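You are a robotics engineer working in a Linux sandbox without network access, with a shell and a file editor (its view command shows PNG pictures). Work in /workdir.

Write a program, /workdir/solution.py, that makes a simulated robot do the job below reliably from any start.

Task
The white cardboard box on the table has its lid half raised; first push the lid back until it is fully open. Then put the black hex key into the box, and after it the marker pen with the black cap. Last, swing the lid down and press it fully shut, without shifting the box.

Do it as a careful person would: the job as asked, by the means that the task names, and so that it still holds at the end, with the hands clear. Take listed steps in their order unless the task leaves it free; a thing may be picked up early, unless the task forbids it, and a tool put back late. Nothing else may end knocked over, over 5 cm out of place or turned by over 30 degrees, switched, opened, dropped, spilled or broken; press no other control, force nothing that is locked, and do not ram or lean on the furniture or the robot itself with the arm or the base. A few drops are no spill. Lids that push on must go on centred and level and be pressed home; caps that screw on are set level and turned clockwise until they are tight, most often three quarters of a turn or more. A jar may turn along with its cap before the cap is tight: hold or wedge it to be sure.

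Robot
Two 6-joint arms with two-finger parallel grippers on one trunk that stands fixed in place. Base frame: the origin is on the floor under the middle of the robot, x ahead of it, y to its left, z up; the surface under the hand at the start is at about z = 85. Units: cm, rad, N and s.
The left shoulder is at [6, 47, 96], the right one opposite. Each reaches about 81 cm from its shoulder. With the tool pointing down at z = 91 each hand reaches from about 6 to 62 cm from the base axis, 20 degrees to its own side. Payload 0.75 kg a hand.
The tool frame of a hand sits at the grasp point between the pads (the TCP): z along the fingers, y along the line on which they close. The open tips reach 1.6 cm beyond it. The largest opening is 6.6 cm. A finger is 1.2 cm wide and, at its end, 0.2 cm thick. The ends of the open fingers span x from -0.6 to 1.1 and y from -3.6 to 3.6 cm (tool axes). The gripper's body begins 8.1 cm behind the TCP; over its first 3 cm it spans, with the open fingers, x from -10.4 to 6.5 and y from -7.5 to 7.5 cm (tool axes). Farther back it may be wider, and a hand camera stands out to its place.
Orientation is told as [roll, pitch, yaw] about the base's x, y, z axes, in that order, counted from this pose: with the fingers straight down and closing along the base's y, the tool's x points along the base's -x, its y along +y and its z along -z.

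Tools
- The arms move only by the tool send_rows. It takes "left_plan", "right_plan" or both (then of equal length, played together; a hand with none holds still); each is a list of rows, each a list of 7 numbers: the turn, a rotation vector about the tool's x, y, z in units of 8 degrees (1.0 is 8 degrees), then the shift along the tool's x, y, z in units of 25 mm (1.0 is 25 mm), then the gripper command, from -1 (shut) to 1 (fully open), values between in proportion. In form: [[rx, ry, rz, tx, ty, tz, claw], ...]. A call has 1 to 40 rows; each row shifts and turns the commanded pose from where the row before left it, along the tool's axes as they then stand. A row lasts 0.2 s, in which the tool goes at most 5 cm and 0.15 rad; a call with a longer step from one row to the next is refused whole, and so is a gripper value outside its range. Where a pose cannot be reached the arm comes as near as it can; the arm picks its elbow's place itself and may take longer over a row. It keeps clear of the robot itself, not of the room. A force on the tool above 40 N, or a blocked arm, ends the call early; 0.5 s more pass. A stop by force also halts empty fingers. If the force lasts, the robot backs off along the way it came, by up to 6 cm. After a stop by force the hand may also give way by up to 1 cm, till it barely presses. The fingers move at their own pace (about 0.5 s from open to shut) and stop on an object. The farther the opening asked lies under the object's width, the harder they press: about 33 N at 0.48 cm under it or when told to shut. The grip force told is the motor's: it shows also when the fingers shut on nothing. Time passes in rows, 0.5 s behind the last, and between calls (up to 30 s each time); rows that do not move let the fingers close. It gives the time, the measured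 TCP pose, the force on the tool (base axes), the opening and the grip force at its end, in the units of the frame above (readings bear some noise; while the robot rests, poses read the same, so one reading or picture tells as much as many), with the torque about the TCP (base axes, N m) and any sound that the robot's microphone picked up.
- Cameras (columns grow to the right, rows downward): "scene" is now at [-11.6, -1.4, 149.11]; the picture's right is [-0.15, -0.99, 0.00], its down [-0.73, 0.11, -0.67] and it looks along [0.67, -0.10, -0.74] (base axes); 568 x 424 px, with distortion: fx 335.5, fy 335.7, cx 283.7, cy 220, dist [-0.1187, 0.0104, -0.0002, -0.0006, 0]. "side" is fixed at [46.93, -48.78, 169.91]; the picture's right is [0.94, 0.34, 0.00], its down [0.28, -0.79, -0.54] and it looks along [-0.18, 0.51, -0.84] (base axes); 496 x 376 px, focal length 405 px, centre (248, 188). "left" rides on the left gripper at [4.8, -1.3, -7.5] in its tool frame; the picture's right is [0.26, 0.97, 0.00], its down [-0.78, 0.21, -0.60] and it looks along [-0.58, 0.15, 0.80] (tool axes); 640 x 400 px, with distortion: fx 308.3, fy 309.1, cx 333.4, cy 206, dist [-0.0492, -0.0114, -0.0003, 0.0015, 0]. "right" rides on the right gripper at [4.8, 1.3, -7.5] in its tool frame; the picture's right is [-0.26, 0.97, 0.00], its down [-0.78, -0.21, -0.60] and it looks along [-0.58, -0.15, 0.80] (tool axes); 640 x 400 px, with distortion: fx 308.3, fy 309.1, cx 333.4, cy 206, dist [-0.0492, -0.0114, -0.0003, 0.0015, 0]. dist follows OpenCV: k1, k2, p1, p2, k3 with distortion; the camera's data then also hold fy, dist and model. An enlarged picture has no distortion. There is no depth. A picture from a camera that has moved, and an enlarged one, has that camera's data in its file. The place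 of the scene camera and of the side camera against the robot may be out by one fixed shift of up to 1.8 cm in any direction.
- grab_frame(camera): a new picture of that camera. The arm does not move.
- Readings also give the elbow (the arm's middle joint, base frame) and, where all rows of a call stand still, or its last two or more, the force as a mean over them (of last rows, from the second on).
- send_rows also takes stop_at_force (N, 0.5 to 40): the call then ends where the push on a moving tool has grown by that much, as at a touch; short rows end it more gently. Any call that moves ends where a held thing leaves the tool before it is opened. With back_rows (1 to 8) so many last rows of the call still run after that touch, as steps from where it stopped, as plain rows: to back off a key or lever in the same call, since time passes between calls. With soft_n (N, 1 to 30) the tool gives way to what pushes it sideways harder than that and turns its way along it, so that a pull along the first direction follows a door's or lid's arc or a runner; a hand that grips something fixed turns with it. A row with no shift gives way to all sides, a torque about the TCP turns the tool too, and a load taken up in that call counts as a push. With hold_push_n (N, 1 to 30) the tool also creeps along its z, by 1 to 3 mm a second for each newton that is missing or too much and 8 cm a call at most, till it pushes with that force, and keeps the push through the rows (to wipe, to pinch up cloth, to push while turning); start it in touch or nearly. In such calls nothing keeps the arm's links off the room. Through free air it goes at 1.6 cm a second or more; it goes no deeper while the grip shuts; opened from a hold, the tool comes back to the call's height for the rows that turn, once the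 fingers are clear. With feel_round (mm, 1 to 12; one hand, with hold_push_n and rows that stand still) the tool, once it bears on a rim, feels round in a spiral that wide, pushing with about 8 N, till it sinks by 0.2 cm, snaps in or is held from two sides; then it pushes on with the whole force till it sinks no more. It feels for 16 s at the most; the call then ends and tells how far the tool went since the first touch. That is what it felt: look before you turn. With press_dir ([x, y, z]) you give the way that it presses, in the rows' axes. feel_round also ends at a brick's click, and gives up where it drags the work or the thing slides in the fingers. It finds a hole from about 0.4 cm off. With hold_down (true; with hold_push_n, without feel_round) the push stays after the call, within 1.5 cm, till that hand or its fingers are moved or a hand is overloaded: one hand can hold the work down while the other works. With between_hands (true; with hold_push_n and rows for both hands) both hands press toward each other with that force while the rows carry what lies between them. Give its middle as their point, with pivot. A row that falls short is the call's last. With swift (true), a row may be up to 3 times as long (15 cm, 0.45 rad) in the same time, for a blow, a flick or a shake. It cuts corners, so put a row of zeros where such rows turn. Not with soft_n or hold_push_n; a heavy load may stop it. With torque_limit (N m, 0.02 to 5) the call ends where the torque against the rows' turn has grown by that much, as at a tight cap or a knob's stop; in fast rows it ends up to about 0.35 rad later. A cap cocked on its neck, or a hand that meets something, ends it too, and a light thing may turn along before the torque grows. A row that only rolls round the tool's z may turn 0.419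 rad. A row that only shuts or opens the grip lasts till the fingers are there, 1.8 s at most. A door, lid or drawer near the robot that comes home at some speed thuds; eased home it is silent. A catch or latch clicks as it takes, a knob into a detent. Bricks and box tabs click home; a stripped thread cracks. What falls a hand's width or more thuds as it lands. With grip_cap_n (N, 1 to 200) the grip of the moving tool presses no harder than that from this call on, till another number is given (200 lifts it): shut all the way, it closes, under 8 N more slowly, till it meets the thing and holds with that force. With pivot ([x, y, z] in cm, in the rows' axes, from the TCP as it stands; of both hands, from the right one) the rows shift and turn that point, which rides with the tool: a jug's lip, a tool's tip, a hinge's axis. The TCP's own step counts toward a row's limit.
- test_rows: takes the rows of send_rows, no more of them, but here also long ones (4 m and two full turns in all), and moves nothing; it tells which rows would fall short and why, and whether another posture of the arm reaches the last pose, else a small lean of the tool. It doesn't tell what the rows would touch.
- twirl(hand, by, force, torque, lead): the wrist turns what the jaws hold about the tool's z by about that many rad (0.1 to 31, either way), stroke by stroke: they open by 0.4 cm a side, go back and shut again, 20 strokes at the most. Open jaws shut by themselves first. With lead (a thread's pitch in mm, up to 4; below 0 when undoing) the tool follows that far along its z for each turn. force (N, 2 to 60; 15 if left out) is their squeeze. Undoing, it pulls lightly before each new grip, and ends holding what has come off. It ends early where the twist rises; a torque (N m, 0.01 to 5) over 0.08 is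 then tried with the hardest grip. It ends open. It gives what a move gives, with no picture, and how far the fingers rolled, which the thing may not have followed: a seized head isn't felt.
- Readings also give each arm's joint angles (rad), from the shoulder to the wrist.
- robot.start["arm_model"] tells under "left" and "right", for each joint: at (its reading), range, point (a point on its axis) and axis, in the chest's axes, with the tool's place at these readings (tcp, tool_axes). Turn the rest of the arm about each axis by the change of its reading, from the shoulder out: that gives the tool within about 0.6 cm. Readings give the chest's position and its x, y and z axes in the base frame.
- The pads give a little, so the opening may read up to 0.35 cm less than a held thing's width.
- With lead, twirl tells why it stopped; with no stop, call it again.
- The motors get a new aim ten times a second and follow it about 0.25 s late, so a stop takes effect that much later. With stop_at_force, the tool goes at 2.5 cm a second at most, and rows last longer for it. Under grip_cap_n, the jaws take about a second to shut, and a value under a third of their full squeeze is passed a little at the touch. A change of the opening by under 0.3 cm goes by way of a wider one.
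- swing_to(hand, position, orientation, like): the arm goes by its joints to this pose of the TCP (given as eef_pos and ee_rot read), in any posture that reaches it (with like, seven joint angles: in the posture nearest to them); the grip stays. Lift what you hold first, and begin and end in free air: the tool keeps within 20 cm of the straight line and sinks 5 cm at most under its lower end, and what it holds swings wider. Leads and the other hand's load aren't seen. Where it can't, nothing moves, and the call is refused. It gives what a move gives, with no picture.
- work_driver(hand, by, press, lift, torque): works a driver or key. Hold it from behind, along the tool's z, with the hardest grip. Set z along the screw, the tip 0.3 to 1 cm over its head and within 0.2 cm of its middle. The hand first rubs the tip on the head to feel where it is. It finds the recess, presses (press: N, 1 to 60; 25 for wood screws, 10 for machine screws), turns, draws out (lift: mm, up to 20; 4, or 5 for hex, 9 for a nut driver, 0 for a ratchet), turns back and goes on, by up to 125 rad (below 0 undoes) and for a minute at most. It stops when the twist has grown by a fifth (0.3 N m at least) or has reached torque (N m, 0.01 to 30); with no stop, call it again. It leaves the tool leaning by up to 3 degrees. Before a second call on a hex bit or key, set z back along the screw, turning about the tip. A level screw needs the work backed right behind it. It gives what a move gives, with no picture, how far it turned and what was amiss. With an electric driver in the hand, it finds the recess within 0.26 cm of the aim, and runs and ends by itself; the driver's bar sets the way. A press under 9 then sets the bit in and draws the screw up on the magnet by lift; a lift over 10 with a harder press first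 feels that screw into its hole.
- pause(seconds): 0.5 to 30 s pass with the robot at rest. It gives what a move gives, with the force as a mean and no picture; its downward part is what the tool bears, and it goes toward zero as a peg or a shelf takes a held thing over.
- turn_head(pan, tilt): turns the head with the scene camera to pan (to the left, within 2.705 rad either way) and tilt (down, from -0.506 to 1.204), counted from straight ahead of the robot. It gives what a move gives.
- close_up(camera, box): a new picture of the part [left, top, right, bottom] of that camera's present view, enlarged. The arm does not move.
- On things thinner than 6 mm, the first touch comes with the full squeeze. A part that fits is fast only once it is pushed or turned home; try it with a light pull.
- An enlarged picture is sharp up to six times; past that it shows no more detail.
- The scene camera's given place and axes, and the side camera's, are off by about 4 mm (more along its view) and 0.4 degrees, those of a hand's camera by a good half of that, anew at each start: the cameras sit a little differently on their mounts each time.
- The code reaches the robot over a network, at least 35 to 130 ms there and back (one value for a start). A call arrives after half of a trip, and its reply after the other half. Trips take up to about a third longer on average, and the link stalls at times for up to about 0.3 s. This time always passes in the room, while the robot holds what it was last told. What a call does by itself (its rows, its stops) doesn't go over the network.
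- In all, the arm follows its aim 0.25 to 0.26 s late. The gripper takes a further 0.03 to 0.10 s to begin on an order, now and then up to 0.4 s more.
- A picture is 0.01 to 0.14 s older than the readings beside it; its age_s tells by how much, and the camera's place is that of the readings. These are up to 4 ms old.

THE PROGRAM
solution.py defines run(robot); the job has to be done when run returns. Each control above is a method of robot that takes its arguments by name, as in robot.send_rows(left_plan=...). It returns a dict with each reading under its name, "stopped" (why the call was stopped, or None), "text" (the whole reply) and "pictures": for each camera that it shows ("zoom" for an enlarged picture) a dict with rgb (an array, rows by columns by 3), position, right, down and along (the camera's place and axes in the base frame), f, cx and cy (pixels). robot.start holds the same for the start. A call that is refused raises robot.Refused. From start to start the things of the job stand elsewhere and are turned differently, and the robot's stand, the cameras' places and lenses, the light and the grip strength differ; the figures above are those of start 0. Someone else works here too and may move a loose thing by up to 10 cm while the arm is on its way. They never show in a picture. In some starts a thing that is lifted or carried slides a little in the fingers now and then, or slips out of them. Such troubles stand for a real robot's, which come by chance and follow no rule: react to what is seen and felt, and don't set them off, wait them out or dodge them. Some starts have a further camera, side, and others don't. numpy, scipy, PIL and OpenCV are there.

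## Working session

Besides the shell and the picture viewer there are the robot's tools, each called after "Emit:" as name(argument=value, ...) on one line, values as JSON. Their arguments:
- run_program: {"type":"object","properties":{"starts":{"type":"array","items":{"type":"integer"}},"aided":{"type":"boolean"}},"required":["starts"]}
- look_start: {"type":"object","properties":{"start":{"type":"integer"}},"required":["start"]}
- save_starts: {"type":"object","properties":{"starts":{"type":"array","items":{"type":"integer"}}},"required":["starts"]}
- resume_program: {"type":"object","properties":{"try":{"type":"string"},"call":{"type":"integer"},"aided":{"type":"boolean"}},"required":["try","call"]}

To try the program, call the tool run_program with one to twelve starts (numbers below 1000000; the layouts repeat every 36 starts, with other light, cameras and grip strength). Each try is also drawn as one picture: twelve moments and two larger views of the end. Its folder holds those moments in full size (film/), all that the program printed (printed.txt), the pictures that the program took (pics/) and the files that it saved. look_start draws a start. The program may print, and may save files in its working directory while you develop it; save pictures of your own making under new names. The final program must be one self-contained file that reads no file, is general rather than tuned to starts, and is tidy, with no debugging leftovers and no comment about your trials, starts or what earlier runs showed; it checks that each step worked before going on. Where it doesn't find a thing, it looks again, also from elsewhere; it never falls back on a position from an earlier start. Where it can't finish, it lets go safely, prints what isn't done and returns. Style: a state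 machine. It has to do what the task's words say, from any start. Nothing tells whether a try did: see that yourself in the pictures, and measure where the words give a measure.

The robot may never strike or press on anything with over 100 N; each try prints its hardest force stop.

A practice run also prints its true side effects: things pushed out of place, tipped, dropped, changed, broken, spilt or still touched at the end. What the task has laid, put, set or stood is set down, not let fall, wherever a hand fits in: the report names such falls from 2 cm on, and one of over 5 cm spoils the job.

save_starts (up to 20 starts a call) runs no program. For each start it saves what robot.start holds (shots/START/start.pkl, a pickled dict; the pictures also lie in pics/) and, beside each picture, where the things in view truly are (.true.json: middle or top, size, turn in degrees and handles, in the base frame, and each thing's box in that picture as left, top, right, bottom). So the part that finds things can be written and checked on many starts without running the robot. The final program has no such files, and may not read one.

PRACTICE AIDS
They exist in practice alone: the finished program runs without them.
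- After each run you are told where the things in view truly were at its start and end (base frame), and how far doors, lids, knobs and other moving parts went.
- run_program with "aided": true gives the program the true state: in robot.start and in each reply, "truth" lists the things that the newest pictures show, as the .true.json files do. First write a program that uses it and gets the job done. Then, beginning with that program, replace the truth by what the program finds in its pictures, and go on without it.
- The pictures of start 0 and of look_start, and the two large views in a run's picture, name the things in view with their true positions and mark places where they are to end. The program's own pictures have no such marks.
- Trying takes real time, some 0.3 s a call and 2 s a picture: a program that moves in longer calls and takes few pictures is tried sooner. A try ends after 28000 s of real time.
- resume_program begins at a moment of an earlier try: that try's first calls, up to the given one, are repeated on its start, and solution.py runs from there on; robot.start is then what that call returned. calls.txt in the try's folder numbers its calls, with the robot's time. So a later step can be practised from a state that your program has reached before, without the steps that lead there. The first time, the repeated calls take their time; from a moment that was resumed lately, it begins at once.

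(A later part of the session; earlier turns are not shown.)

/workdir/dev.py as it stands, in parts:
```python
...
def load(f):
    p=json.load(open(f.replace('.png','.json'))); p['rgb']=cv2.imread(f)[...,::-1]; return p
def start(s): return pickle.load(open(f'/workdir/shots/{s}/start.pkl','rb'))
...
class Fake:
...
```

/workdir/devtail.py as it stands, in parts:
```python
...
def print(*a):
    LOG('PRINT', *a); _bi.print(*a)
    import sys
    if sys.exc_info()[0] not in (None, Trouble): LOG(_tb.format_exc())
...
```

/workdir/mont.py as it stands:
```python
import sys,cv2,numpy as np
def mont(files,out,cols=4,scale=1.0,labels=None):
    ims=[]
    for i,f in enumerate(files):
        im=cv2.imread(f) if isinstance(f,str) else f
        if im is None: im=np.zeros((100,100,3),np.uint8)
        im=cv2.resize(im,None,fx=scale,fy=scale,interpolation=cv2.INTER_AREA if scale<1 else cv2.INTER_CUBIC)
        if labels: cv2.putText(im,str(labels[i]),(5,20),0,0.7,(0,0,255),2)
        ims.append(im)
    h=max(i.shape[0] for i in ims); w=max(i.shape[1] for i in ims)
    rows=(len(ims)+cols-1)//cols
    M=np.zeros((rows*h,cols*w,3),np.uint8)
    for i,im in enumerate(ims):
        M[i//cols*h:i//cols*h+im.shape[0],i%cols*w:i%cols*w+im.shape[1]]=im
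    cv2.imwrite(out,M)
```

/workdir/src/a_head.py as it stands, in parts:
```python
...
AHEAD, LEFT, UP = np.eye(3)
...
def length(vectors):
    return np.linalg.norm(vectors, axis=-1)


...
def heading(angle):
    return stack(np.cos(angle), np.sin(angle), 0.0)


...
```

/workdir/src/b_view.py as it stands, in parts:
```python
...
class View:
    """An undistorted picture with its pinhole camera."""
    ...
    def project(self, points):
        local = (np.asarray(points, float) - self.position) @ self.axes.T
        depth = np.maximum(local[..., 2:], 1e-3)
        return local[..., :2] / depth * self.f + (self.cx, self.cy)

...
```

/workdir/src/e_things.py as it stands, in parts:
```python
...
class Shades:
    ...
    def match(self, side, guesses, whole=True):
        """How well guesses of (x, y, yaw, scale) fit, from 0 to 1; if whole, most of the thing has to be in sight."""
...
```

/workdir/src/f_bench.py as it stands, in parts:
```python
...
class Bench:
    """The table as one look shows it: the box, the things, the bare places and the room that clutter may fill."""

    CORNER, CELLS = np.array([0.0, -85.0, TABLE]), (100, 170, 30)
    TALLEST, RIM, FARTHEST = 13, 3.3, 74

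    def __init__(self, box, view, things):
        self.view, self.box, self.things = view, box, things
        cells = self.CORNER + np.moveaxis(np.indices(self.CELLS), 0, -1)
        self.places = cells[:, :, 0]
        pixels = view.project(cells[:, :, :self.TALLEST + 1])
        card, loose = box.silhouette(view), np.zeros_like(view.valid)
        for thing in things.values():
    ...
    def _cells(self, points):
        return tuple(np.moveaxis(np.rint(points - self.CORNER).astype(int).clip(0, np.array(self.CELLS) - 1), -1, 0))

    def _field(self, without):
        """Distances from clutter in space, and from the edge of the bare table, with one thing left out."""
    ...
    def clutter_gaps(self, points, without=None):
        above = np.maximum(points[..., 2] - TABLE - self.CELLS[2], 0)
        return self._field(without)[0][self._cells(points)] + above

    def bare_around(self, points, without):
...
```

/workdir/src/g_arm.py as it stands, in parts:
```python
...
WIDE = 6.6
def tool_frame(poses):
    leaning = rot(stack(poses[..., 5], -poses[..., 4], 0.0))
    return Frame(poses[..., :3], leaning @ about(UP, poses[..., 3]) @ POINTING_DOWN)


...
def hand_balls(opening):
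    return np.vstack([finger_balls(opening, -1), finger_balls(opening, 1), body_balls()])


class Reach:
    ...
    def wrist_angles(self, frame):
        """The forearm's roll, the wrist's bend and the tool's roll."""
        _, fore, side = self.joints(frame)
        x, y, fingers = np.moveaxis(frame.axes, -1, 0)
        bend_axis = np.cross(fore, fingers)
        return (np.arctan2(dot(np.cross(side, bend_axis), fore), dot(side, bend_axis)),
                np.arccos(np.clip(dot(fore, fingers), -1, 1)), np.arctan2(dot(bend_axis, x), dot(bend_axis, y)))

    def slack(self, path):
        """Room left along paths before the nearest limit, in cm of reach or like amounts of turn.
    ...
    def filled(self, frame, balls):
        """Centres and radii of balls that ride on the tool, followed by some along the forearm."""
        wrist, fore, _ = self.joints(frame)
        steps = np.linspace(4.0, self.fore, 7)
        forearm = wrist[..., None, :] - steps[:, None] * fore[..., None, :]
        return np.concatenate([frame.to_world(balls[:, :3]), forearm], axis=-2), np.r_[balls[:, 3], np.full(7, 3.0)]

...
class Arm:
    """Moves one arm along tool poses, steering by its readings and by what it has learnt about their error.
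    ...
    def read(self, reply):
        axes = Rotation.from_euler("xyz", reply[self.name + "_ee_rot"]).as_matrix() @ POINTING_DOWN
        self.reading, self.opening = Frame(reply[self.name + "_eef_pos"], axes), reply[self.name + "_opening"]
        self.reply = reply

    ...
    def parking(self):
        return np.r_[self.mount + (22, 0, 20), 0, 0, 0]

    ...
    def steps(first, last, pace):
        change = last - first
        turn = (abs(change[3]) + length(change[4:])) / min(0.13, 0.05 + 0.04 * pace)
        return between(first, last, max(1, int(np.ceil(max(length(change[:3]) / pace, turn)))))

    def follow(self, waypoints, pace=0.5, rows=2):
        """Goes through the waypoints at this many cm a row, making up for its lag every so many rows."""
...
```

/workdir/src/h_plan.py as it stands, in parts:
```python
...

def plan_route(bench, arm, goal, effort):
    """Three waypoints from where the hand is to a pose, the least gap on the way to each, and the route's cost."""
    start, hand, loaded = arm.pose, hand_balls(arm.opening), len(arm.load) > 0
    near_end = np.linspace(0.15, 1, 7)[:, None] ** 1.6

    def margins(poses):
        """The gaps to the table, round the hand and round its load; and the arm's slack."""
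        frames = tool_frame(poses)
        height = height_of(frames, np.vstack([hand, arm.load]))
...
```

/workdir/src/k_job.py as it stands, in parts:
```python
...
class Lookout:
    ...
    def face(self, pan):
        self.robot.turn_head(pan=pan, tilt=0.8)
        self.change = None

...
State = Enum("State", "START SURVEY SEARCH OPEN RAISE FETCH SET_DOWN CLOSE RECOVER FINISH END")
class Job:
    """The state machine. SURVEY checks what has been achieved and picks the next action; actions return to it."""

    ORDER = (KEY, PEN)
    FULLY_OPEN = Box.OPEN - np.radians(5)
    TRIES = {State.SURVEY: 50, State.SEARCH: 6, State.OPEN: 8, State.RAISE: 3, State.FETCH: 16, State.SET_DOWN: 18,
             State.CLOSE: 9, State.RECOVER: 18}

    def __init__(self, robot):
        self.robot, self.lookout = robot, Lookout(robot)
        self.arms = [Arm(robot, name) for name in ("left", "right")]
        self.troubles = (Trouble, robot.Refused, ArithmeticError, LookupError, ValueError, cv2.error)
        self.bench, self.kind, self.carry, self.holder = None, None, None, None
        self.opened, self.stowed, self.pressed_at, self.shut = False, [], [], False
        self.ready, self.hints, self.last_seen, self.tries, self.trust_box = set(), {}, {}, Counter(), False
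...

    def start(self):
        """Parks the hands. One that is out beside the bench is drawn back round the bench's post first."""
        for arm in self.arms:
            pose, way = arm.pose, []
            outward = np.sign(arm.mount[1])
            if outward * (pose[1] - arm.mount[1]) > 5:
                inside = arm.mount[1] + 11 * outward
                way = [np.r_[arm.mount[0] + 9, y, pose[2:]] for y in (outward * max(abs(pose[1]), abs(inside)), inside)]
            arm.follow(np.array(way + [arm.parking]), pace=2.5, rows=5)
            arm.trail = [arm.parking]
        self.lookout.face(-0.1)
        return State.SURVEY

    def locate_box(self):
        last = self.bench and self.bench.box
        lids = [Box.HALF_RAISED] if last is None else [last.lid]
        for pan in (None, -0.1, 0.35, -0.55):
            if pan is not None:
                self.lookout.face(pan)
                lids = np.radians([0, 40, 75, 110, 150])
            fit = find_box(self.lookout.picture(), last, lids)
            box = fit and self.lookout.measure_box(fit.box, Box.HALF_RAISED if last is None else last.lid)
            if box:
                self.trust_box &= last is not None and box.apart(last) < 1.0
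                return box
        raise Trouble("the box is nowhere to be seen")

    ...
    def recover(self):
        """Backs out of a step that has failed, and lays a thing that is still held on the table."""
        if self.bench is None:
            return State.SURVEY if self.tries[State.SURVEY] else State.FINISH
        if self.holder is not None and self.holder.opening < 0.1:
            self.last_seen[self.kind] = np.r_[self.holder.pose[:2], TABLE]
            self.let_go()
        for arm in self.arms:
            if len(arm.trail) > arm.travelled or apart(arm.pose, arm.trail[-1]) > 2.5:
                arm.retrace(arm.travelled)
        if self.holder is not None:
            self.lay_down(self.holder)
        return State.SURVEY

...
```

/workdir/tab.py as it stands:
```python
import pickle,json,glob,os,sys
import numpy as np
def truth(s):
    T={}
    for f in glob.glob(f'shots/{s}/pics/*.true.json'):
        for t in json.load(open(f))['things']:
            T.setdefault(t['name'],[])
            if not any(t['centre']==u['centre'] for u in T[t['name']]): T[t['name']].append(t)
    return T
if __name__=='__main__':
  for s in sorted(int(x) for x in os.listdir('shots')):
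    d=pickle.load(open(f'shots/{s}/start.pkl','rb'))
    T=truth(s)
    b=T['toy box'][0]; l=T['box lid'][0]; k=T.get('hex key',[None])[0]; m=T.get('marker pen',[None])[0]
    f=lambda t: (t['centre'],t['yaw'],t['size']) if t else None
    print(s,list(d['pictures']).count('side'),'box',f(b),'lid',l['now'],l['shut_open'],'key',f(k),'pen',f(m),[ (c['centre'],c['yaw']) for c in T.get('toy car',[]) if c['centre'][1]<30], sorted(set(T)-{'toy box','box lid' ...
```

View /workdir/runs/037_start99/film.png

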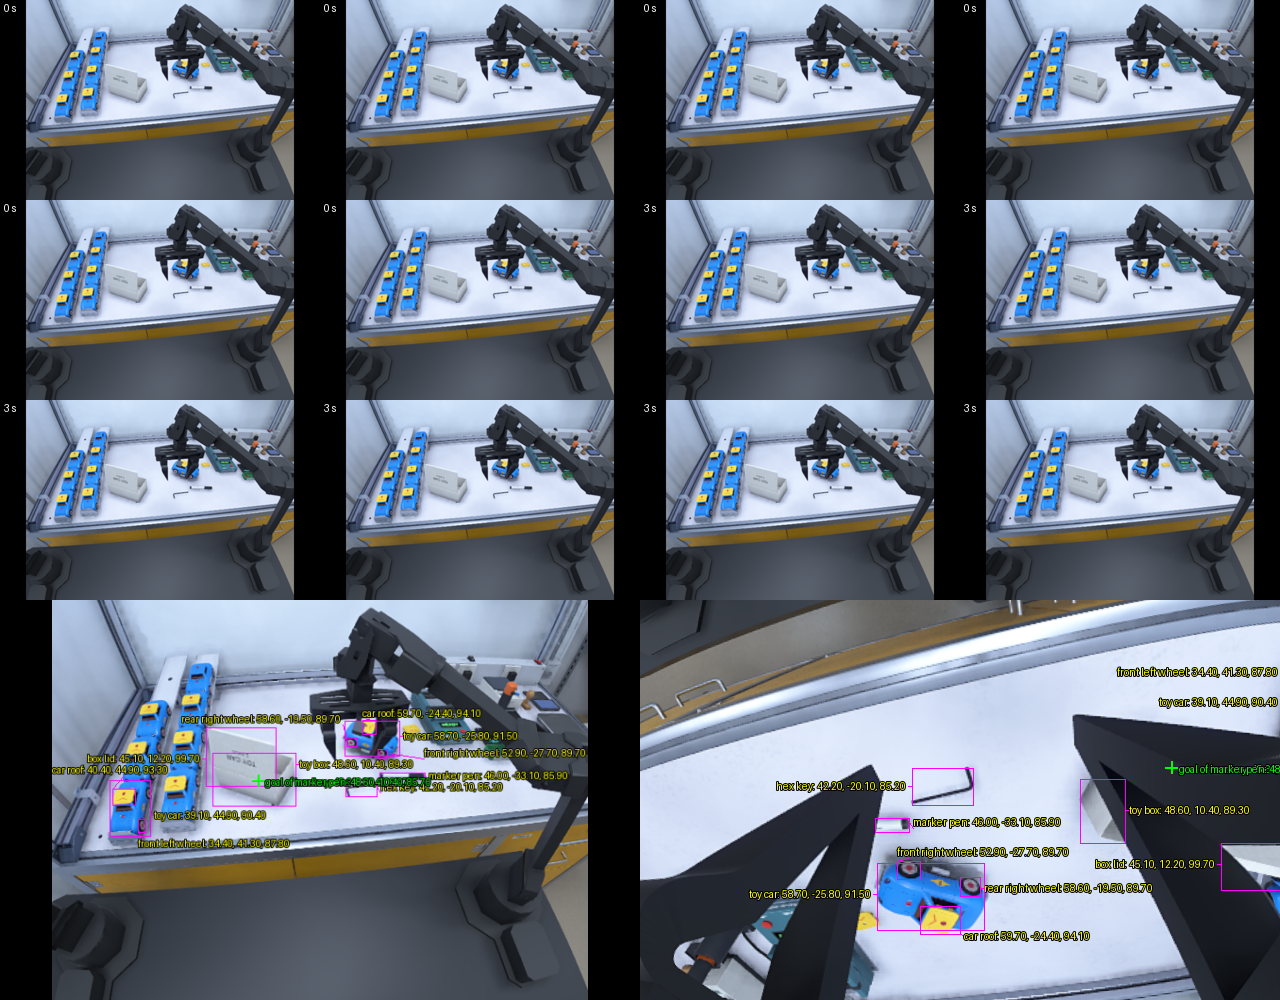

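```bash
cd /workdir; cat > t29.py <<'E'
from dev import *
for s in range(36):
    st=start(s)
    l,r=st['left_eef_pos'],st['right_eef_pos']
    if l[1]>30 or r[1]<-30: print(s,l,st['left_ee_rot'],st['left_joint angles'],st['left_elbow'],'|',r, list(st['pictures']))
E
python t29.py; ls runs/037_start99/pics shots/27 shots/27/pics
```

```text
1 [29.89, 19.13, 115.13] [0.007, 0.005, 0.0] [0.862, 0.086, 0.0, 1.154, 0.0, 1.911, 0.86] [11.49, 40.51, 125.4] | [30.07, -46.98, 115.81] ['scene', 'right', 'left', 'side']
8 [26.42, 76.68, 114.52] [-0.012, 0.01, 0.0] [-0.967, 0.058, 0.0, 1.211, -0.003, 1.888, -0.969] [10.4, 53.3, 125.59] | [26.82, -11.05, 115.09] ['scene', 'right', 'left', 'side']
11 [26.48, 64.48, 114.43] [-0.019, 0.023, 0.0] [-0.707, -0.243, 0.0, 1.55, -0.002, 1.866, -0.707] [4.89, 46.09, 126.61] | [27.18, -10.14, 115.02] ['scene', 'right', 'left', 'side']
12 [24.94, 66.12, 114.43] [-0.017, 0.021, 0.0] [-0.787, -0.244, 0.0, 1.552, -0.003, 1.862, -0.789] [4.9, 45.91, 126.49] | [26.8, -11.12, 115.11] ['scene', 'right', 'left', 'side']
13 [30.04, 47.03, 115.83] [0.0, 0.005, 0.0] [-0.002, -0.337, 0.0, 1.585, 0.0, 1.899, -0.002] [1.72, 47.01, 126.28] | [30.86, -17.48, 115.13] ['scene', 'right', 'left', 'side']
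14 [30.72, 17.71, 115.12] [0.009, 0.007, -0.002] [0.871, 0.15, 0.0, 1.068, 0.0, 1.934, 0.867] [12.7, 39.1, 124.8] | [30.04, -46.99, 115.8] ['scene', 'right', 'left', 'side']
15 [26.87, 76.34, 114.5] [-0.012, 0.01, 0.002] [-0.951, 0.058, 0.0, 1.213, -0.002, 1.887, -0.951] [10.52, 53.2, 125.6] | [26.72, -11.31, 115.1] ['scene', 'right', 'left', 'side']
17 [25.84, 65.17, 114.23] [-0.016, 0.019, 0.002] [-0.74, -0.248, 0.0, 1.562, -0.003, 1.854, -0.738] [4.81, 45.89, 126.48] | [25.88, -13.13, 115.15] ['scene', 'right', 'left', 'side']
19 [26.45, 63.98, 114.7] [0.0, -0.002, 0.004] [-0.693, -0.271, 0.0, 1.566, 0.0, 1.847, -0.691] [4.21, 45.5, 126.5] | [30.95, -17.21, 115.08] ['scene', 'right', 'left', 'side']
24 [27.94, 31.23, 118.29] [0.005, 0.007, 0.0] [0.623, -0.209, 0.0, 1.381, 0.0, 1.981, 0.623] [5.61, 47.3, 126.6] | [30.07, -47.03, 115.81] ['scene', 'right', 'left', 'side']
25 [30.27, 18.53, 115.1] [0.009, 0.005, 0.002] [0.866, 0.113, 0.0, 1.119, 0.0, 1.92, 0.866] [12.01, 39.9, 125.09] | [30.03, -47.06, 115.82] ['scene', 'right', 'left', 'side']
26 [30.54, 28.69, 118.65] [0.005, 0.005, 0.0] [0.642, -0.086, 0.0, 1.237, -0.002, 1.998, 0.641] [8.71, 45.0, 126.4] | [30.03, -46.99, 115.82] ['scene', 'right', 'left', 'side']
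30 [26.05, 12.85, 115.13] [0.008, 0.005, 0.0] [1.04, 0.201, 0.0, 0.998, 0.0, 1.953, 1.038] [11.99, 36.81, 124.21] | [30.06, -47.01, 115.8] ['scene', 'right', 'left', 'side']
31 [30.07, 46.97, 115.8] [0.0, 0.007, 0.0] [0.002, -0.335, 0.0, 1.585, 0.0, 1.901, 0.002] [1.8, 47.0, 126.3] | [31.02, -17.06, 115.14] ['scene', 'right', 'left', 'side']
33 [24.6, 66.48, 114.35] [-0.019, 0.019, 0.0] [-0.808, -0.244, 0.0, 1.553, -0.002, 1.861, -0.81] [5.0, 45.91, 126.5] | [28.14, -7.15, 115.05] ['scene', 'right', 'left', 'side']
34 [24.77, 66.3, 114.43] [-0.019, 0.021, 0.0] [-0.799, -0.244, 0.0, 1.55, -0.002, 1.864, -0.799] [4.98, 45.9, 126.49] | [27.81, -8.31, 115.0] ['scene', 'right', 'left', 'side']
35 [27.22, 31.83, 119.46] [0.005, 0.005, 0.0] [0.621, -0.225, 0.0, 1.353, 0.0, 2.021, 0.62] [5.3, 47.51, 126.63] | [30.08, -47.01, 115.84] ['scene', 'right', 'left', 'side']
runs/037_start99/pics:
000_left.json
000_left.png
000_right.json
000_right.png
000_scene.json
000_scene.png
000_side.json
000_side.png

shots/27:
pics
start.pkl

shots/27/pics:
000_left.json
000_left.png
000_left.true.json
000_right.json
000_right.png
000_right.true.json
000_scene.json
000_scene.png
000_scene.true.json
000_side.json
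000_side.png
000_side.true.json
```

```bash
cd /workdir; cat > t29.py <<'E'
from dev import *
for s in range(40):
    st=start(s); T=truth(s)
    l,r=st['left_eef_pos'],st['right_eef_pos']
    cars=sorted([tuple(np.round(t['centre'][:2],0)) for t in T.get('toy car',[])])
    print(s,np.round(l),np.round(r),'box',T['toy box'][0]['centre'][:2] if 'toy box' in T else None, [tuple(map(int,c)) for c in cars][:3])
E
python t29.py; cat runs/037_start99/pics/000_left.json; cat mont.py; for d in runs/03[467]_start*; do echo $d $(head -1 $d/moves.txt | cut -c1-70); done
```

```text
0 [ 27.  11. 115.] [ 26. -13. 115.] box [43.9, 7.6] [(37, 36), (53, 36), (54, -21)]
1 [ 30.  19. 115.] [ 30. -47. 116.] box [52.4, 13.0] [(37, 46)]
2 [ 31.  17. 115.] [ 28.  -9. 115.] box [52.1, 17.8] [(52, 41)]
3 [ 27.  10. 115.] [ 26. -13. 115.] box [42.9, 9.4] [(42, 36), (59, -21)]
4 [ 26.  14. 115.] [ 27. -10. 115.] box [47.9, 5.5] [(47, 36)]
5 [ 30.  19. 115.] [ 27.  -9. 115.] box [54.4, 19.0] [(52, 41)]
6 [ 26.  13. 115.] [ 26. -14. 115.] box [41.3, 6.2] []
7 [ 26.  13. 115.] [ 27. -12. 115.] box [43.0, 13.7] [(47, 36)]
8 [ 26.  77. 115.] [ 27. -11. 115.] box [51.3, 6.4] [(44, 45)]
9 [ 31.  18. 115.] [ 27. -11. 115.] box [47.1, 11.4] [(42, 41), (58, 41), (59, -16)]
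10 [ 28.   8. 115.] [ 30. -19. 115.] box [53.3, 2.2] [(47, 36), (64, -21)]
11 [ 26.  64. 114.] [ 27. -10. 115.] box [54.9, 10.0] [(49, 50)]
12 [ 25.  66. 114.] [ 27. -11. 115.] box [52.3, 8.2] [(49, 50)]
13 [ 30.  47. 116.] [ 31. -17. 115.] box [40.3, 9.2] [(39, 50), (42, 36)]
14 [ 31.  18. 115.] [ 30. -47. 116.] box [44.7, 14.2] [(47, 41)]
15 [ 27.  76. 114.] [ 27. -11. 115.] box [50.4, 7.2] [(44, 45)]
16 [ 28.   7. 115.] [ 31. -17. 115.] box [48.6, -4.3] [(42, 31), (59, -26)]
17 [ 26.  65. 114.] [ 26. -13. 115.] box [46.3, 8.1] [(39, 55)]
18 [ 28.   9. 115.] [ 30. -19. 115.] box [48.3, -1.8] [(42, 31), (59, -26)]
19 [ 26.  64. 115.] [ 31. -17. 115.] box [49.7, 2.8] [(44, 50), (64, -21)]
20 [ 28.   8. 115.] [ 29. -20. 115.] box [47.9, 4.1] [(47, 36), (64, -21)]
21 [ 27.  10. 115.] [ 27. -10. 115.] box [45.7, 4.9] [(42, 36), (59, -21)]
22 [ 28.   8. 115.] [ 25. -14. 115.] box [48.9, 1.0] [(47, 36)]
23 [ 30.  18. 115.] [ 27.  -9. 115.] box [50.3, 10.9] [(47, 41), (64, -16)]
24 [ 28.  31. 118.] [ 30. -47. 116.] box [34.2, 24.7] [(37, 46)]
25 [ 30.  19. 115.] [ 30. -47. 116.] box [47.1, 15.0] [(44, 45), (47, 31), (63, 31)]
26 [ 31.  29. 119.] [ 30. -47. 116.] box [41.2, 19.2] [(37, 46), (53, 46)]
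27 [ 31.  18. 115.] [ 27. -11. 115.] box [48.6, 10.4] [(42, 31), (58, 31)]
28 [ 26.  12. 115.] [ 27. -11. 115.] box [45.3, 8.8] [(42, 41), (59, -16)]
29 [ 30.  19. 115.] [ 28.  -9. 115.] box [47.7, 17.6] [(44, 50), (47, 36)]
30 [ 26.  13. 115.] [ 30. -47. 116.] box [41.8, 12.0] []
31 [ 30.  47. 116.] [ 31. -17. 115.] box [50.9, -3.5] [(44, 45), (47, 31), (60, 45)]
32 [ 28.   6. 115.] [ 26. -12. 115.] box [44.3, 0.9] [(42, 36), (59, -21)]
33 [ 25.  66. 114.] [ 28.  -7. 115.] box [51.1, 9.2] [(44, 55), (47, 41)]
34 [ 25.  66. 114.] [ 28.  -8. 115.] box [49.6, 5.7] [(44, 55), (47, 41)]
35 [ 27.  32. 119.] [ 30. -47. 116.] box [31.5, 25.4] [(37, 56)]
36 [ 26.  14. 115.] [ 26. -12. 115.] box [43.9, 7.6] [(37, 36), (53, 36), (54, -21)]
37 [ 30.  20. 115.] [ 30. -47. 116.] box [52.4, 13.0] [(37, 46)]
38 [ 29.  21. 115.] [ 30. -47. 116.] box [52.1, 17.8] [(52, 41)]
39 [ 27.  11. 115.] [ 27. -11. 115.] box [42.9, 9.4] [(42, 36), (59, -21)]
{"position": [17.71, 77.87, 122.43], "right": [-0.2594, 0.9657, -0.0001], "down": [0.7748, 0.2081, 0.5969], "along": [0.5765, 0.1547, -0.8023], "f": 308.3, "cx": 333.4, "cy": 206.0, "fy": 309.1, "dist": [-0.0492, -0.0114, -0.0003, 0.0015, 0], "model": "radial", "age_s": 0.029}import sys,cv2,numpy as np
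def mont(files,out,cols=4,scale=1.0,labels=None):
    ims=[]
    for i,f in enumerate(files):
        im=cv2.imread(f) if isinstance(f,str) else f
        if im is None: im=np.zeros((100,100,3),np.uint8)
        im=cv2.resize(im,None,fx=scale,fy=scale,interpolation=cv2.INTER_AREA if scale<1 else cv2.INTER_CUBIC)
        if labels: cv2.putText(im,str(labels[i]),(5,20),0,0.7,(0,0,255),2)
        ims.append(im)
    h=max(i.shape[0] for i in ims); w=max(i.shape[1] for i in ims)
    rows=(len(ims)+cols-1)//cols
    M=np.zeros((rows*h,cols*w,3),np.uint8)
    for i,im in enumerate(ims):
        M[i//cols*h:i//cols*h+im.shape[0],i%cols*w:i%cols*w+im.shape[1]]=im
    cv2.imwrite(out,M)
runs/034_start8 1 1.6 send_rows left rows=5 {} p=[15.09, 76.85, 113.95] r=[-0.028, 0.0
runs/034_start82 1 0.8 send_rows left rows=1 {} p=[28.52, 46.89, 115.74] r=[-0.002, 0.0
runs/034_start86 1 1.5 send_rows left rows=4 {} p=[29.46, 28.16, 115.24] r=[0.009, 0.02
runs/034_start87 1 1.6 send_rows left rows=5 {} p=[19.59, 57.18, 128.42] r=[0.36, -0.24
runs/034_start89 1 1.6 send_rows left rows=5 {} p=[15.36, 65.33, 114.23] r=[-0.017, 0.0
runs/034_start90 1 0.8 send_rows left rows=1 {} p=[28.43, 47.01, 115.93] r=[0.0, 0.005,
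runs/036_start8 1 1.6 send_rows left rows=5 {} p=[15.09, 76.85, 113.95] r=[-0.028, 0.0
runs/036_start91 1 1.6 send_rows left rows=5 {} p=[26.82, 24.35, 115.29] r=[0.012, 0.01
runs/036_start93 1 1.8 send_rows left rows=5 {} p=[26.89, 24.96, 115.13] r=[0.012, 0.01
runs/036_start94 1 0.8 send_rows left rows=1 {} p=[28.57, 47.05, 115.87] r=[0.002, 0.00
runs/036_start95 1 1.4 send_rows left rows=4 {} p=[29.51, 28.13, 115.1] r=[0.012, 0.015
runs/036_start96 1 1.4 send_rows left rows=4 {} p=[28.77, 39.7, 115.51] r=[0.005, 0.012
runs/037_start100 1 1.7 send_rows left rows=5 {} p=[27.09, 23.5, 114.77] r=[0.017, 0.018
runs/037_start101 1 1.4 send_rows left rows=4 {} p=[29.55, 28.02, 115.02] r=[0.012, 0.01
runs/037_start102 1 1.4 send_rows left rows=4 {} p=[29.07, 29.56, 116.75] r=[0.01, 0.012
runs/037_start103 1 0.8 send_rows left rows=1 {} p=[28.32, 47.0, 115.81] r=[0.0, 0.005,
runs/037_start104 1 1.6 send_rows left rows=5 {} p=[27.44, 22.32, 115.08] r=[0.014, 0.01
runs/037_start105 1 1.6 send_rows left rows=5 {} p=[15.02, 64.86, 114.31] r=[-0.023, 0.0
runs/037_start106 1 1.6 send_rows left rows=5 {} p=[27.06, 24.63, 115.17] r=[0.016, 0.01
runs/037_start107 1 1.4 send_rows left rows=4 {} p=[28.83, 39.69, 115.59] r=[0.0, 0.009,
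runs/037_start98 1 1.4 send_rows left rows=4 {} p=[28.44, 30.62, 115.27] r=[0.009, 0.01
runs/037_start99 1 1.6 send_rows left rows=5 {} p=[15.01, 74.93, 114.69] r=[-0.012, -0.
```

View /workdir/runs/037_start99/pics/000_left.png

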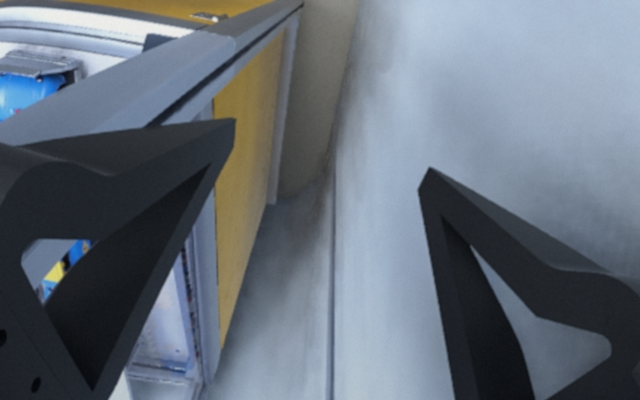

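View /workdir/runs/037_start99/pics/000_side.png

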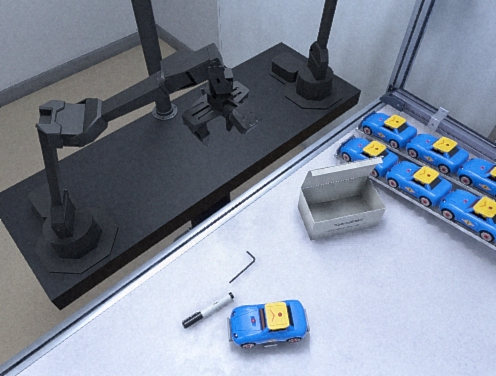

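Emit:
save_starts(starts=[99,135,171,207,243,124,160,126,162,111,147,129,165,140,176,133,169,139,123,116])

```text
shots/99: start.pkl, pics/000_scene.true.json, pics/000_right.true.json, pics/000_left.true.json, pics/000_side.true.json
shots/135: start.pkl, pics/000_scene.true.json, pics/000_right.true.json, pics/000_left.true.json, pics/000_side.true.json
shots/171: start.pkl, pics/000_scene.true.json, pics/000_right.true.json, pics/000_left.true.json, pics/000_side.true.json
shots/207: start.pkl, pics/000_scene.true.json, pics/000_right.true.json, pics/000_left.true.json, pics/000_side.true.json
shots/243: start.pkl, pics/000_scene.true.json, pics/000_right.true.json, pics/000_left.true.json, pics/000_side.true.json
shots/124: start.pkl, pics/000_scene.true.json, pics/000_right.true.json, pics/000_left.true.json, pics/000_side.true.json
shots/160: start.pkl, pics/000_scene.true.json, pics/000_right.true.json, pics/000_left.true.json, pics/000_side.true.json
shots/126: start.pkl, pics/000_scene.true.json, pics/000_right.true.json, pics/000_left.true.json, pics/000_side.true.json
shots/162: start.pkl, pics/000_scene.true.json, pics/000_right.true.json, pics/000_left.true.json, pics/000_side.true.json
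shots/111: start.pkl, pics/000_scene.true.json, pics/000_right.true.json, pics/000_left.true.json, pics/000_side.true.json
shots/147: start.pkl, pics/000_scene.true.json, pics/000_right.true.json, pics/000_left.true.json, pics/000_side.true.json
shots/129: start.pkl, pics/000_scene.true.json, pics/000_right.true.json, pics/000_left.true.json, pics/000_side.true.json
shots/165: start.pkl, pics/000_scene.true.json, pics/000_right.true.json, pics/000_left.true.json, pics/000_side.true.json
shots/140: start.pkl, pics/000_scene.true.json, pics/000_right.true.json, pics/000_left.true.json, pics/000_side.true.json
shots/176: start.pkl, pics/000_scene.true.json, pics/000_right.true.json, pics/000_left.true.json, pics/000_side.true.json
shots/133: start.pkl, pics/000_scene.true.json, pics/000_right.true.json, pics/000_left.true.json, pics/000_side.true.json
shots/169: start.pkl, pics/000_scene.true.json, pics/000_right.true.json, pics/000_left.true.json, pics/000_side.true.json
shots/139: start.pkl, pics/000_scene.true.json, pics/000_right.true.json, pics/000_left.true.json, pics/000_side.true.json
shots/123: start.pkl, pics/000_scene.true.json, pics/000_right.true.json, pics/000_left.true.json, pics/000_side.true.json
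shots/116: start.pkl, pics/000_scene.true.json, pics/000_right.true.json, pics/000_left.true.json, pics/000_side.true.json
```

```bash
cd /workdir; python - <<'E'
from dev import *
v=View(load('runs/037_start99/pics/000_side.png')); im=cv2.resize(v.rgb[:188,248:,::-1],None,fx=4,fy=4,interpolation=cv2.INTER_CUBIC)
for x in range(20,40,2):
  for y in range(52,72,2):
    p=(v.project([x,y,85.])-(248,0))*4+1.5
    cv2.circle(im,tuple(p.astype(int)),2,(0,0,255) if x%10==0 or y%10==0 else (0,200,0),-1)
cv2.imwrite('v.png',im)
r=Fake(27); a=Arm(r,'left'); print(a.reach.__dict__)
E
```

```text
{'shoulder': array([ 6.01, 46.99, 95.99]), 'upper': np.float64(30.582480278747834), 'fore': np.float64(30.000134999696254), 'hand': np.float64(19.98136381731738), 'range': array([[-3.05,  3.05],
       [-1.82,  1.22],
       [ 0.  ,  0.  ],
       [ 0.03,  3.11],
       [-3.05,  3.05],
       [-1.83,  2.2 ],
       [-3.05,  3.05]])}
```

View /workdir/v.png

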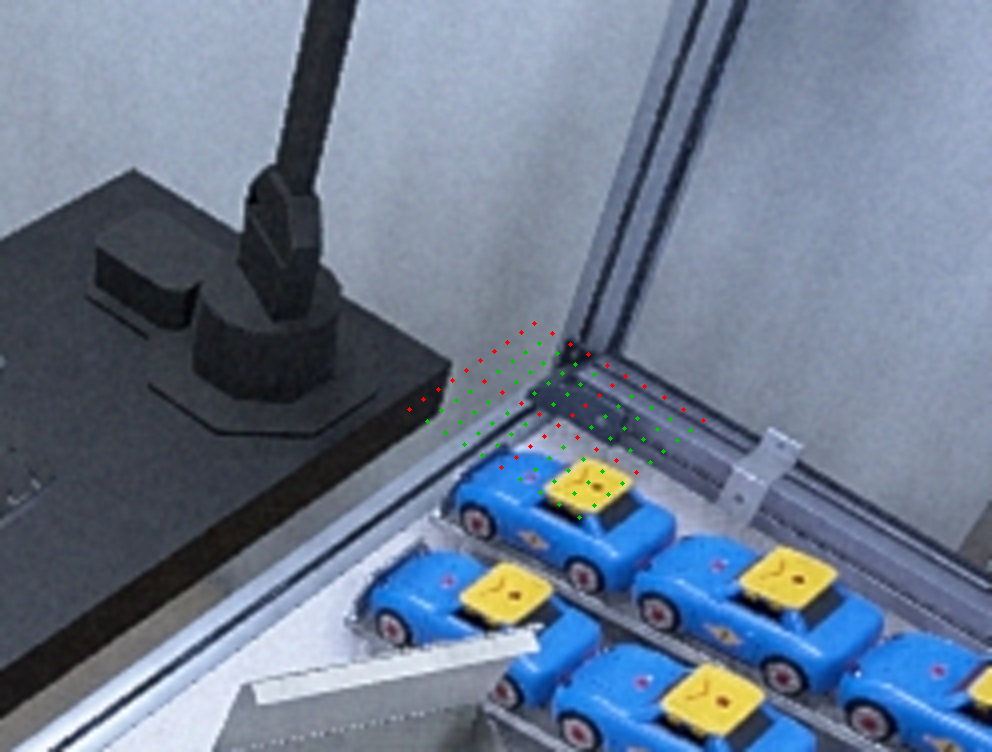

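```bash
cd /workdir; cat > t29.py <<'E'
from dev import *
for s in sorted(map(int,os.listdir('shots')),key=lambda s:(s%36,s)):
    st=start(s)
    l,r=st['left_eef_pos'],st['right_eef_pos']
    if s>=40 or l[1]>50: print(s%36,s,np.round(l),np.round(st['left_ee_rot'],2),np.round(r),np.round(st['right_ee_rot'],2),np.round(st['left_joint angles'],2))
E
python t29.py
```

```text
3 111 [ 28.   8. 115.] [0.01 0.   0.  ] [ 31. -17. 115.] [-0.01  0.01  0.  ] [1.06 0.5  0.   0.54 0.   2.12 1.06]
3 147 [ 27.  10. 115.] [ 0.01  0.   -0.  ] [ 26. -13. 115.] [-0.01  0.01  0.  ] [1.05 0.37 0.   0.75 0.   2.04 1.05]
8 8 [ 26.  77. 115.] [-0.01  0.01  0.  ] [ 27. -11. 115.] [-0.01  0.    0.  ] [-0.97  0.06  0.    1.21 -0.    1.89 -0.97]
8 116 [ 30.  47. 116.] [0. 0. 0.] [ 31. -18. 115.] [-0.01  0.01  0.  ] [ 0.   -0.34  0.    1.58  0.    1.9   0.  ]
11 11 [ 26.  64. 114.] [-0.02  0.02  0.  ] [ 27. -10. 115.] [-0.01  0.01  0.  ] [-0.71 -0.24  0.    1.55 -0.    1.87 -0.71]
12 12 [ 25.  66. 114.] [-0.02  0.02  0.  ] [ 27. -11. 115.] [-0.01  0.    0.  ] [-0.79 -0.24  0.    1.55 -0.    1.86 -0.79]
15 15 [ 27.  76. 114.] [-0.01  0.01  0.  ] [ 27. -11. 115.] [-0.01  0.    0.  ] [-0.95  0.06  0.    1.21 -0.    1.89 -0.95]
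15 123 [ 30.  47. 116.] [ 0.  0. -0.] [ 30. -19. 115.] [-0.01  0.    0.  ] [ 0.   -0.34  0.    1.58  0.    1.9  -0.  ]
16 124 [ 28.   8. 115.] [0.01 0.   0.  ] [ 28. -22. 115.] [-0.  0.  0.] [1.06 0.5  0.   0.52 0.   2.13 1.06]
16 160 [ 30.  47. 116.] [0.   0.01 0.  ] [ 25. -14. 115.] [-0.01  0.    0.  ] [ 0.   -0.34  0.    1.58 -0.    1.9   0.  ]
17 17 [ 26.  65. 114.] [-0.02  0.02  0.  ] [ 26. -13. 115.] [-0.01  0.01  0.  ] [-0.74 -0.25  0.    1.56 -0.    1.85 -0.74]
18 126 [ 30.  47. 117.] [0.   0.01 0.  ] [ 26. -13. 117.] [-0.01  0.    0.  ] [ 0.   -0.32  0.    1.52 -0.    1.94  0.  ]
18 162 [ 28.   8. 115.] [ 0.01  0.01 -0.  ] [ 28. -21. 115.] [-0.01  0.01 -0.  ] [1.06 0.48 0.   0.56 0.   2.11 1.06]
19 19 [ 26.  64. 115.] [ 0. -0.  0.] [ 31. -17. 115.] [-0.01  0.01  0.  ] [-0.69 -0.27  0.    1.57  0.    1.85 -0.69]
21 129 [ 28.   9. 115.] [ 0.01  0.01 -0.  ] [ 26. -12. 115.] [-0.01  0.01  0.  ] [1.05 0.42 0.   0.67 0.   2.07 1.05]
21 165 [ 27.  11. 115.] [ 0.01  0.01 -0.  ] [ 27. -11. 115.] [-0.01  0.    0.  ] [1.04 0.29 0.   0.87 0.   2.   1.04]
25 133 [ 29.  20. 118.] [0.01 0.01 0.  ] [ 27. -10. 115.] [-0.01  0.    0.  ] [0.86 0.08 0.   1.06 0.   2.01 0.86]
25 169 [ 29.  21. 115.] [0.01 0.   0.  ] [ 30. -47. 116.] [-0.    0.01  0.  ] [0.86 0.02 0.   1.24 0.   1.89 0.86]
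27 99 [ 22.  79. 115.] [ 0. -0.  0.] [ 27. -12. 115.] [-0.01  0.    0.  ] [-1.1   0.06  0.    1.2   0.    1.89 -1.09]
27 135 [ 26.  13. 115.] [ 0.01  0.   -0.  ] [ 26. -12. 115.] [-0.01  0.    0.  ] [1.04 0.17 0.   1.04 0.   1.94 1.04]
27 171 [ 26.  14. 115.] [ 0.01  0.01 -0.  ] [ 26. -12. 115.] [-0.01  0.01 -0.  ] [1.04 0.16 0.   1.05 0.   1.94 1.04]
27 207 [ 31.  17. 115.] [ 0.01  0.01 -0.  ] [ 26. -12. 115.] [-0.01  0.    0.  ] [0.87 0.16 0.   1.05 0.   1.94 0.87]
27 243 [ 31.  18. 115.] [ 0.01  0.01 -0.  ] [ 27.  -9. 115.] [-0.01  0.    0.  ] [0.87 0.15 0.   1.07 0.   1.93 0.87]
31 139 [ 28.   9. 115.] [ 0.01  0.   -0.  ] [ 31. -18. 115.] [-0.01  0.01  0.  ] [1.06 0.44 0.   0.63 0.   2.08 1.05]
32 140 [ 27.  10. 115.] [ 0.01  0.01 -0.  ] [ 26. -12. 115.] [-0.01  0.    0.  ] [1.05 0.35 0.   0.77 0.   2.03 1.05]
32 176 [ 27.  10. 115.] [ 0.01  0.01 -0.  ] [ 26. -12. 115.] [-0.01  0.01  0.  ] [1.05 0.36 0.   0.76 0.   2.03 1.05]
33 33 [ 25.  66. 114.] [-0.02  0.02  0.  ] [ 28.  -7. 115.] [-0.01  0.    0.  ] [-0.81 -0.24  0.    1.55 -0.    1.86 -0.81]
34 34 [ 25.  66. 114.] [-0.02  0.02  0.  ] [ 28.  -8. 115.] [-0.01  0.01  0.  ] [-0.8  -0.24  0.    1.55 -0.    1.86 -0.8 ]
```

```bash
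cd /workdir; python - <<'E'
import glob,re,numpy as np,json
for d in sorted(glob.glob('runs/03[1467]_start*')):
    P=[]
    for l in open(d+'/moves.txt'):
        m=re.match(r'(\d+) \S+ send_rows (left|right).* p=\[([^\]]*)\]',l)
        if m and int(m[1])>25: P.append([m[2]=='left',*map(float,m[3].split(','))])
    if not P: continue
    P=np.array(P); L=P[P[:,0]==1]; R=P[P[:,0]==0]
    print(d[5:], 'left max y',L[L[:,2].argmax(),1:] if len(L) else None,'right min y',R[R[:,2].argmin(),1:] if len(R) else None,'max x',P[:,1].max(),'max z',P[:,3].max())
print(open('runs/034_start87/pics/000_left.json').read())
E
head -8 runs/034_start87/moves.txt | cut -c1-120
```

```text
031_start1 left max y [ 27.1   46.45 116.59] right min y [ 27.58 -48.44 116.06] max x 57.16 max z 119.69
031_start3 left max y [ 28.03  46.93 116.32] right min y [ 40.02 -49.64  91.14] max x 45.96 max z 116.54
031_start4 left max y [ 27.92  47.92 116.02] right min y [ 27.56 -46.42 116.04] max x 56.01 max z 116.71
031_start5 left max y [ 28.89  47.92 116.04] right min y [ 28.9  -46.69 116.  ] max x 56.97 max z 119.71
031_start8 left max y None right min y [ 29.32 -48.16 116.39] max x 54.02 max z 116.6
031_start9 left max y [ 26.76  47.86 116.21] right min y [ 27.56 -47.55 116.11] max x 59.68 max z 120.16
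034_start8 left max y [ 28.63  46.84 115.93] right min y [ 29.26 -48.66 115.98] max x 60.27 max z 116.63
034_start82 left max y [ 28.93  48.01 116.68] right min y [ 28.97 -47.16 116.2 ] max x 52.97 max z 116.78
034_start86 left max y [ 28.77  45.63 116.38] right min y [ 28.86 -47.73 116.07] max x 49.32 max z 116.67
034_start87 left max y [ 27.1   47.3  116.41] right min y [ 45.3  -49.42 102.73] max x 51.53 max z 120.43
034_start89 left max y [ 27.57  47.44 116.4 ] right min y [ 27.26 -48.38 116.16] max x 48.73 max z 116.68
034_start90 left max y [ 28.12  47.29 116.14] right min y [ 27.3  -46.13 116.37] max x 47.45 max z 116.57
036_start8 left max y [ 28.61  46.85 115.93] right min y [ 28.88 -48.52 116.59] max x 54.23 max z 116.63
036_start91 left max y [ 28.01  45.74 116.55] right min y [ 27.49 -47.97 115.92] max x 50.31 max z 116.55
036_start93 left max y [ 26.77  46.68 115.85] right min y [ 26.11 -46.02 116.27] max x 47.9 max z 116.6
036_start94 left max y [ 29.19  47.75 116.46] right min y [ 28.83 -47.31 116.03] max x 58.91 max z 122.16
036_start95 left max y [ 27.45  47.39 116.01] right min y [ 28.75 -47.03 116.46] max x 51.98 max z 116.8
036_start96 left max y [ 28.07  46.59 116.57] right min y [ 27.82 -47.24 116.54] max x 42.34 max z 122.58
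037_start100 left max y [ 27.67  47.28 115.92] right min y [ 28.21 -49.38 116.26] max x 48.17 max z 119.8
037_start101 left max y [ 27.58  47.21 116.14] right min y [ 28.04 -47.54 116.01] max x 49.31 max z 121.65
037_start102 left max y [ 28.66  47.04 116.4 ] right min y [ 27.75 -47.39 116.19] max x 55.67 max z 118.13
037_start103 left max y None right min y [ 28.07 -48.84 116.52] max x 53.74 max z 116.52
037_start104 left max y [ 28.43  48.46 116.1 ] right min y [ 27.51 -47.39 116.19] max x 54.6 max z 121.49
037_start105 left max y [ 29.23  47.44 116.  ] right min y [ 28.06 -46.95 116.07] max x 58.05 max z 119.09
037_start106 left max y [ 27.92  46.02 115.96] right min y [ 28.42 -48.86 115.97] max x 49.94 max z 117.54
037_start107 left max y [ 28.47  45.84 116.2 ] right min y [ 29.29 -48.01 116.1 ] max x 45.06 max z 119.74
037_start98 left max y [ 28.51  46.67 116.25] right min y [ 27.79 -47.31 115.93] max x 55.71 max z 116.97
{"position": [22.72, 55.34, 133.53], "right": [0.3353, 0.904, 0.2655], "down": [0.4464, -0.4005, 0.8002], "along": [0.8296, -0.1497, -0.5378], "f": 308.3, "cx": 333.4, "cy": 206.0, "fy": 309.1, "dist": [-0.0492, -0.0114, -0.0003, 0.0015, 0], "model": "radial", "age_s": 0.03}
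1 1.6 send_rows left rows=5 {} p=[19.59, 57.18, 128.42] r=[0.36, -0.248, -0.705] F=[4.8, 5.2, 13.0] o=6.59 g=0.0 stop=No
2 3.2 send_rows left rows=4 {} p=[16.17, 56.66, 126.98] r=[0.292, -0.244, -0.627] F=[0.7, 6.4, 14.1] o=6.59 g=0.0 stop=N
3 4.5 send_rows left rows=4 {} p=[21.91, 51.66, 121.82] r=[0.126, -0.167, -0.302] F=[-2.0, 1.5, 6.8] o=6.59 g=0.1 stop=N
4 6.1 send_rows left rows=5 {} p=[28.04, 47.1, 115.99] r=[0.0, 0.003, 0.002] F=[-0.6, 1.3, 6.4] o=6.59 g=0.2 stop=None l
5 7.5 send_rows right rows=4 {} p=[29.78, -27.28, 115.09] r=[-0.014, 0.017, 0.002] F=[9.6, 9.7, 10.2] o=6.59 g=0.1 stop=
6 8.8 send_rows right rows=4 {} p=[28.95, -37.29, 115.8] r=[0.01, -0.004, 0.002] F=[9.5, 5.0, 6.8] o=6.59 g=0.1 stop=Non
7 10.2 send_rows right rows=4 {} p=[28.01, -47.42, 115.93] r=[0.003, -0.002, 0.004] F=[11.2, -0.4, 7.7] o=6.59 g=0.1 sto
8 11.4 turn_head right rows=0 {'pan': -0.1, 'tilt': 0.8} p=[28.01, -47.51, 115.92] r=[0.003, -0.002, 0.002] F=[9.7, 0.7,
```

```bash
cd /workdir; python - <<'E'
import re
p='src/k_job.py'; s=open(p).read()
old=s[s.index('    def start(self):'):s.index('    def locate_box(self):')]
new='''    def start(self):
        for arm in self.arms:
            arm.follow(plan_way_in(arm), pace=2.0, rows=4)
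            arm.trail = [arm.parking]
        self.lookout.face(-0.1)
        return State.SURVEY

'''
s=s.replace(old,new)
s=s.replace('''    TRIES = {State.SURVEY: 50, State.SEARCH: 6, State.OPEN: 8, State.RAISE: 3, State.FETCH: 16, State.SET_DOWN: 18,
             State.CLOSE: 9, State.RECOVER: 18}''','''    TRIES = {State.START: 3, State.SURVEY: 50, State.SEARCH: 6, State.OPEN: 8, State.RAISE: 3, State.FETCH: 16,
             State.SET_DOWN: 18, State.CLOSE: 9, State.RECOVER: 18}''')
s=s.replace("return State.SURVEY if self.tries[State.SURVEY] else State.FINISH","return State.SURVEY if self.tries[State.SURVEY] else State.START")
open(p,'w').write(s)
p='src/h_plan.py'; s=open(p).read()
s=s.replace('''def plan_route(bench, arm, goal, effort):''','''def plan_way_in(arm):
    """Waypoints to the parking place. A hand out at the side goes close round its shoulder, past the bench's post."""
    pose, outward = arm.pose, np.sign(arm.mount[1])
    beside = outward * (pose[1] - arm.mount[1])
    if beside < 5:
        return arm.parking[None]
    drawn_back = np.r_[arm.mount[:2] + (0, outward * max(beside, 14)), pose[2:]]
    arc = [np.r_[arm.mount + 14 * heading(outward * bearing) + 20 * UP, outward * yaw, 0, 0]
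           for bearing, yaw in ((1.6, -0.2), (1.1, -0.6), (0.6, -0.6))]
    return np.array([drawn_back, *arc, arm.parking])


def plan_route(bench, arm, goal, effort):''')
open(p,'w').write(s)
p='src/f_bench.py'; s=open(p).read()
s=s.replace("TALLEST, RIM, FARTHEST = 13, 3.3, 74","TALLEST, RIM, FARTHEST, LEFT_WALL = 13, 3.3, 74, 63")
s=s.replace("        return self._field(without)[0][self._cells(points)] + above\n","        return np.minimum(self._field(without)[0][self._cells(points)] + above, self.LEFT_WALL - points[..., 1])\n")
open(p,'w').write(s)
E
cat > t30.py <<'E'
from dev import *
posts=[(19,68),(24,63),(29,63),(24,68),(24,73),(19,78),(29,68),(29,73)]
for s in (99,8,15,17,19,33,13):
    a=Arm(Fake(s),'left'); way=plan_way_in(a); c=np.vstack([a.pose,way])
    path=np.vstack([c[:1]]+[a.steps(f,l,0.5) for f,l in zip(c,c[1:])]); fr=tool_frame(path)
    P,r=a.reach.filled(fr,hand_balls(WIDE))
    g=[(length(P[...,:2]-np.clip(P[...,:2],p,np.add(p,4)))-r).min(1) for p in posts]
    print(s,'slack',a.reach.slack(fr).min().round(1),'bend',a.reach.wrist_angles(fr)[1].max().round(2),' '.join(f'{p}:{x[0]:.1f}/{x.min():.1f}' for p,x in zip(posts,g)))
E
python t30.py
```

```text
99 slack 1.6 bend 2.0 (19, 68):-2.8/-2.8 (24, 63):4.2/2.6 (29, 63):6.7/5.6 (24, 68):-0.3/-0.3 (24, 73):-1.1/-1.1 (19, 78):-3.8/-3.8 (29, 68):3.9/3.9 (29, 73):-1.1/-1.1
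8 slack 1.6 bend 2.0 (19, 68):-3.0/-3.0 (24, 63):0.9/0.9 (29, 63):2.4/2.4 (24, 68):-1.6/-1.6 (24, 73):-3.8/-3.8 (19, 78):-1.2/-2.7 (29, 68):-0.3/-0.3 (29, 73):-1.8/-2.5
15 slack 1.6 bend 2.0 (19, 68):-3.0/-3.0 (24, 63):0.5/0.5 (29, 63):1.9/1.9 (24, 68):-1.6/-1.6 (24, 73):-3.8/-3.8 (19, 78):-1.0/-2.4 (29, 68):-0.7/-0.7 (29, 73):-2.1/-2.5
17 slack 1.6 bend 2.0 (19, 68):0.0/-1.6 (24, 63):-3.8/-3.8 (29, 63):-1.8/-2.5 (24, 68):-1.6/-1.6 (24, 73):0.1/0.1 (19, 78):5.3/5.1 (29, 68):-0.4/-0.7 (29, 73):1.0/1.0
19 slack 1.6 bend 2.0 (19, 68):0.5/-1.6 (24, 63):-3.8/-3.8 (29, 63):-1.8/-2.5 (24, 68):-1.6/-1.6 (24, 73):1.4/1.4 (19, 78):6.7/6.4 (29, 68):-0.2/-0.2 (29, 73):1.7/1.7
33 slack 1.6 bend 2.0 (19, 68):-1.5/-2.7 (24, 63):-3.8/-3.8 (29, 63):-2.5/-2.5 (24, 68):-2.7/-2.7 (24, 73):-1.0/-1.0 (19, 78):3.8/3.8 (29, 68):-2.0/-2.0 (29, 73):1.8/1.8
13 slack 5.1 bend 1.91 (19, 68):14.5/13.9 (24, 63):8.4/8.4 (29, 63):8.4/8.4 (24, 68):13.4/13.4 (24, 73):18.4/18.4 (19, 78):24.0/23.7 (29, 68):13.4/13.4 (29, 73):18.4/18.4
```

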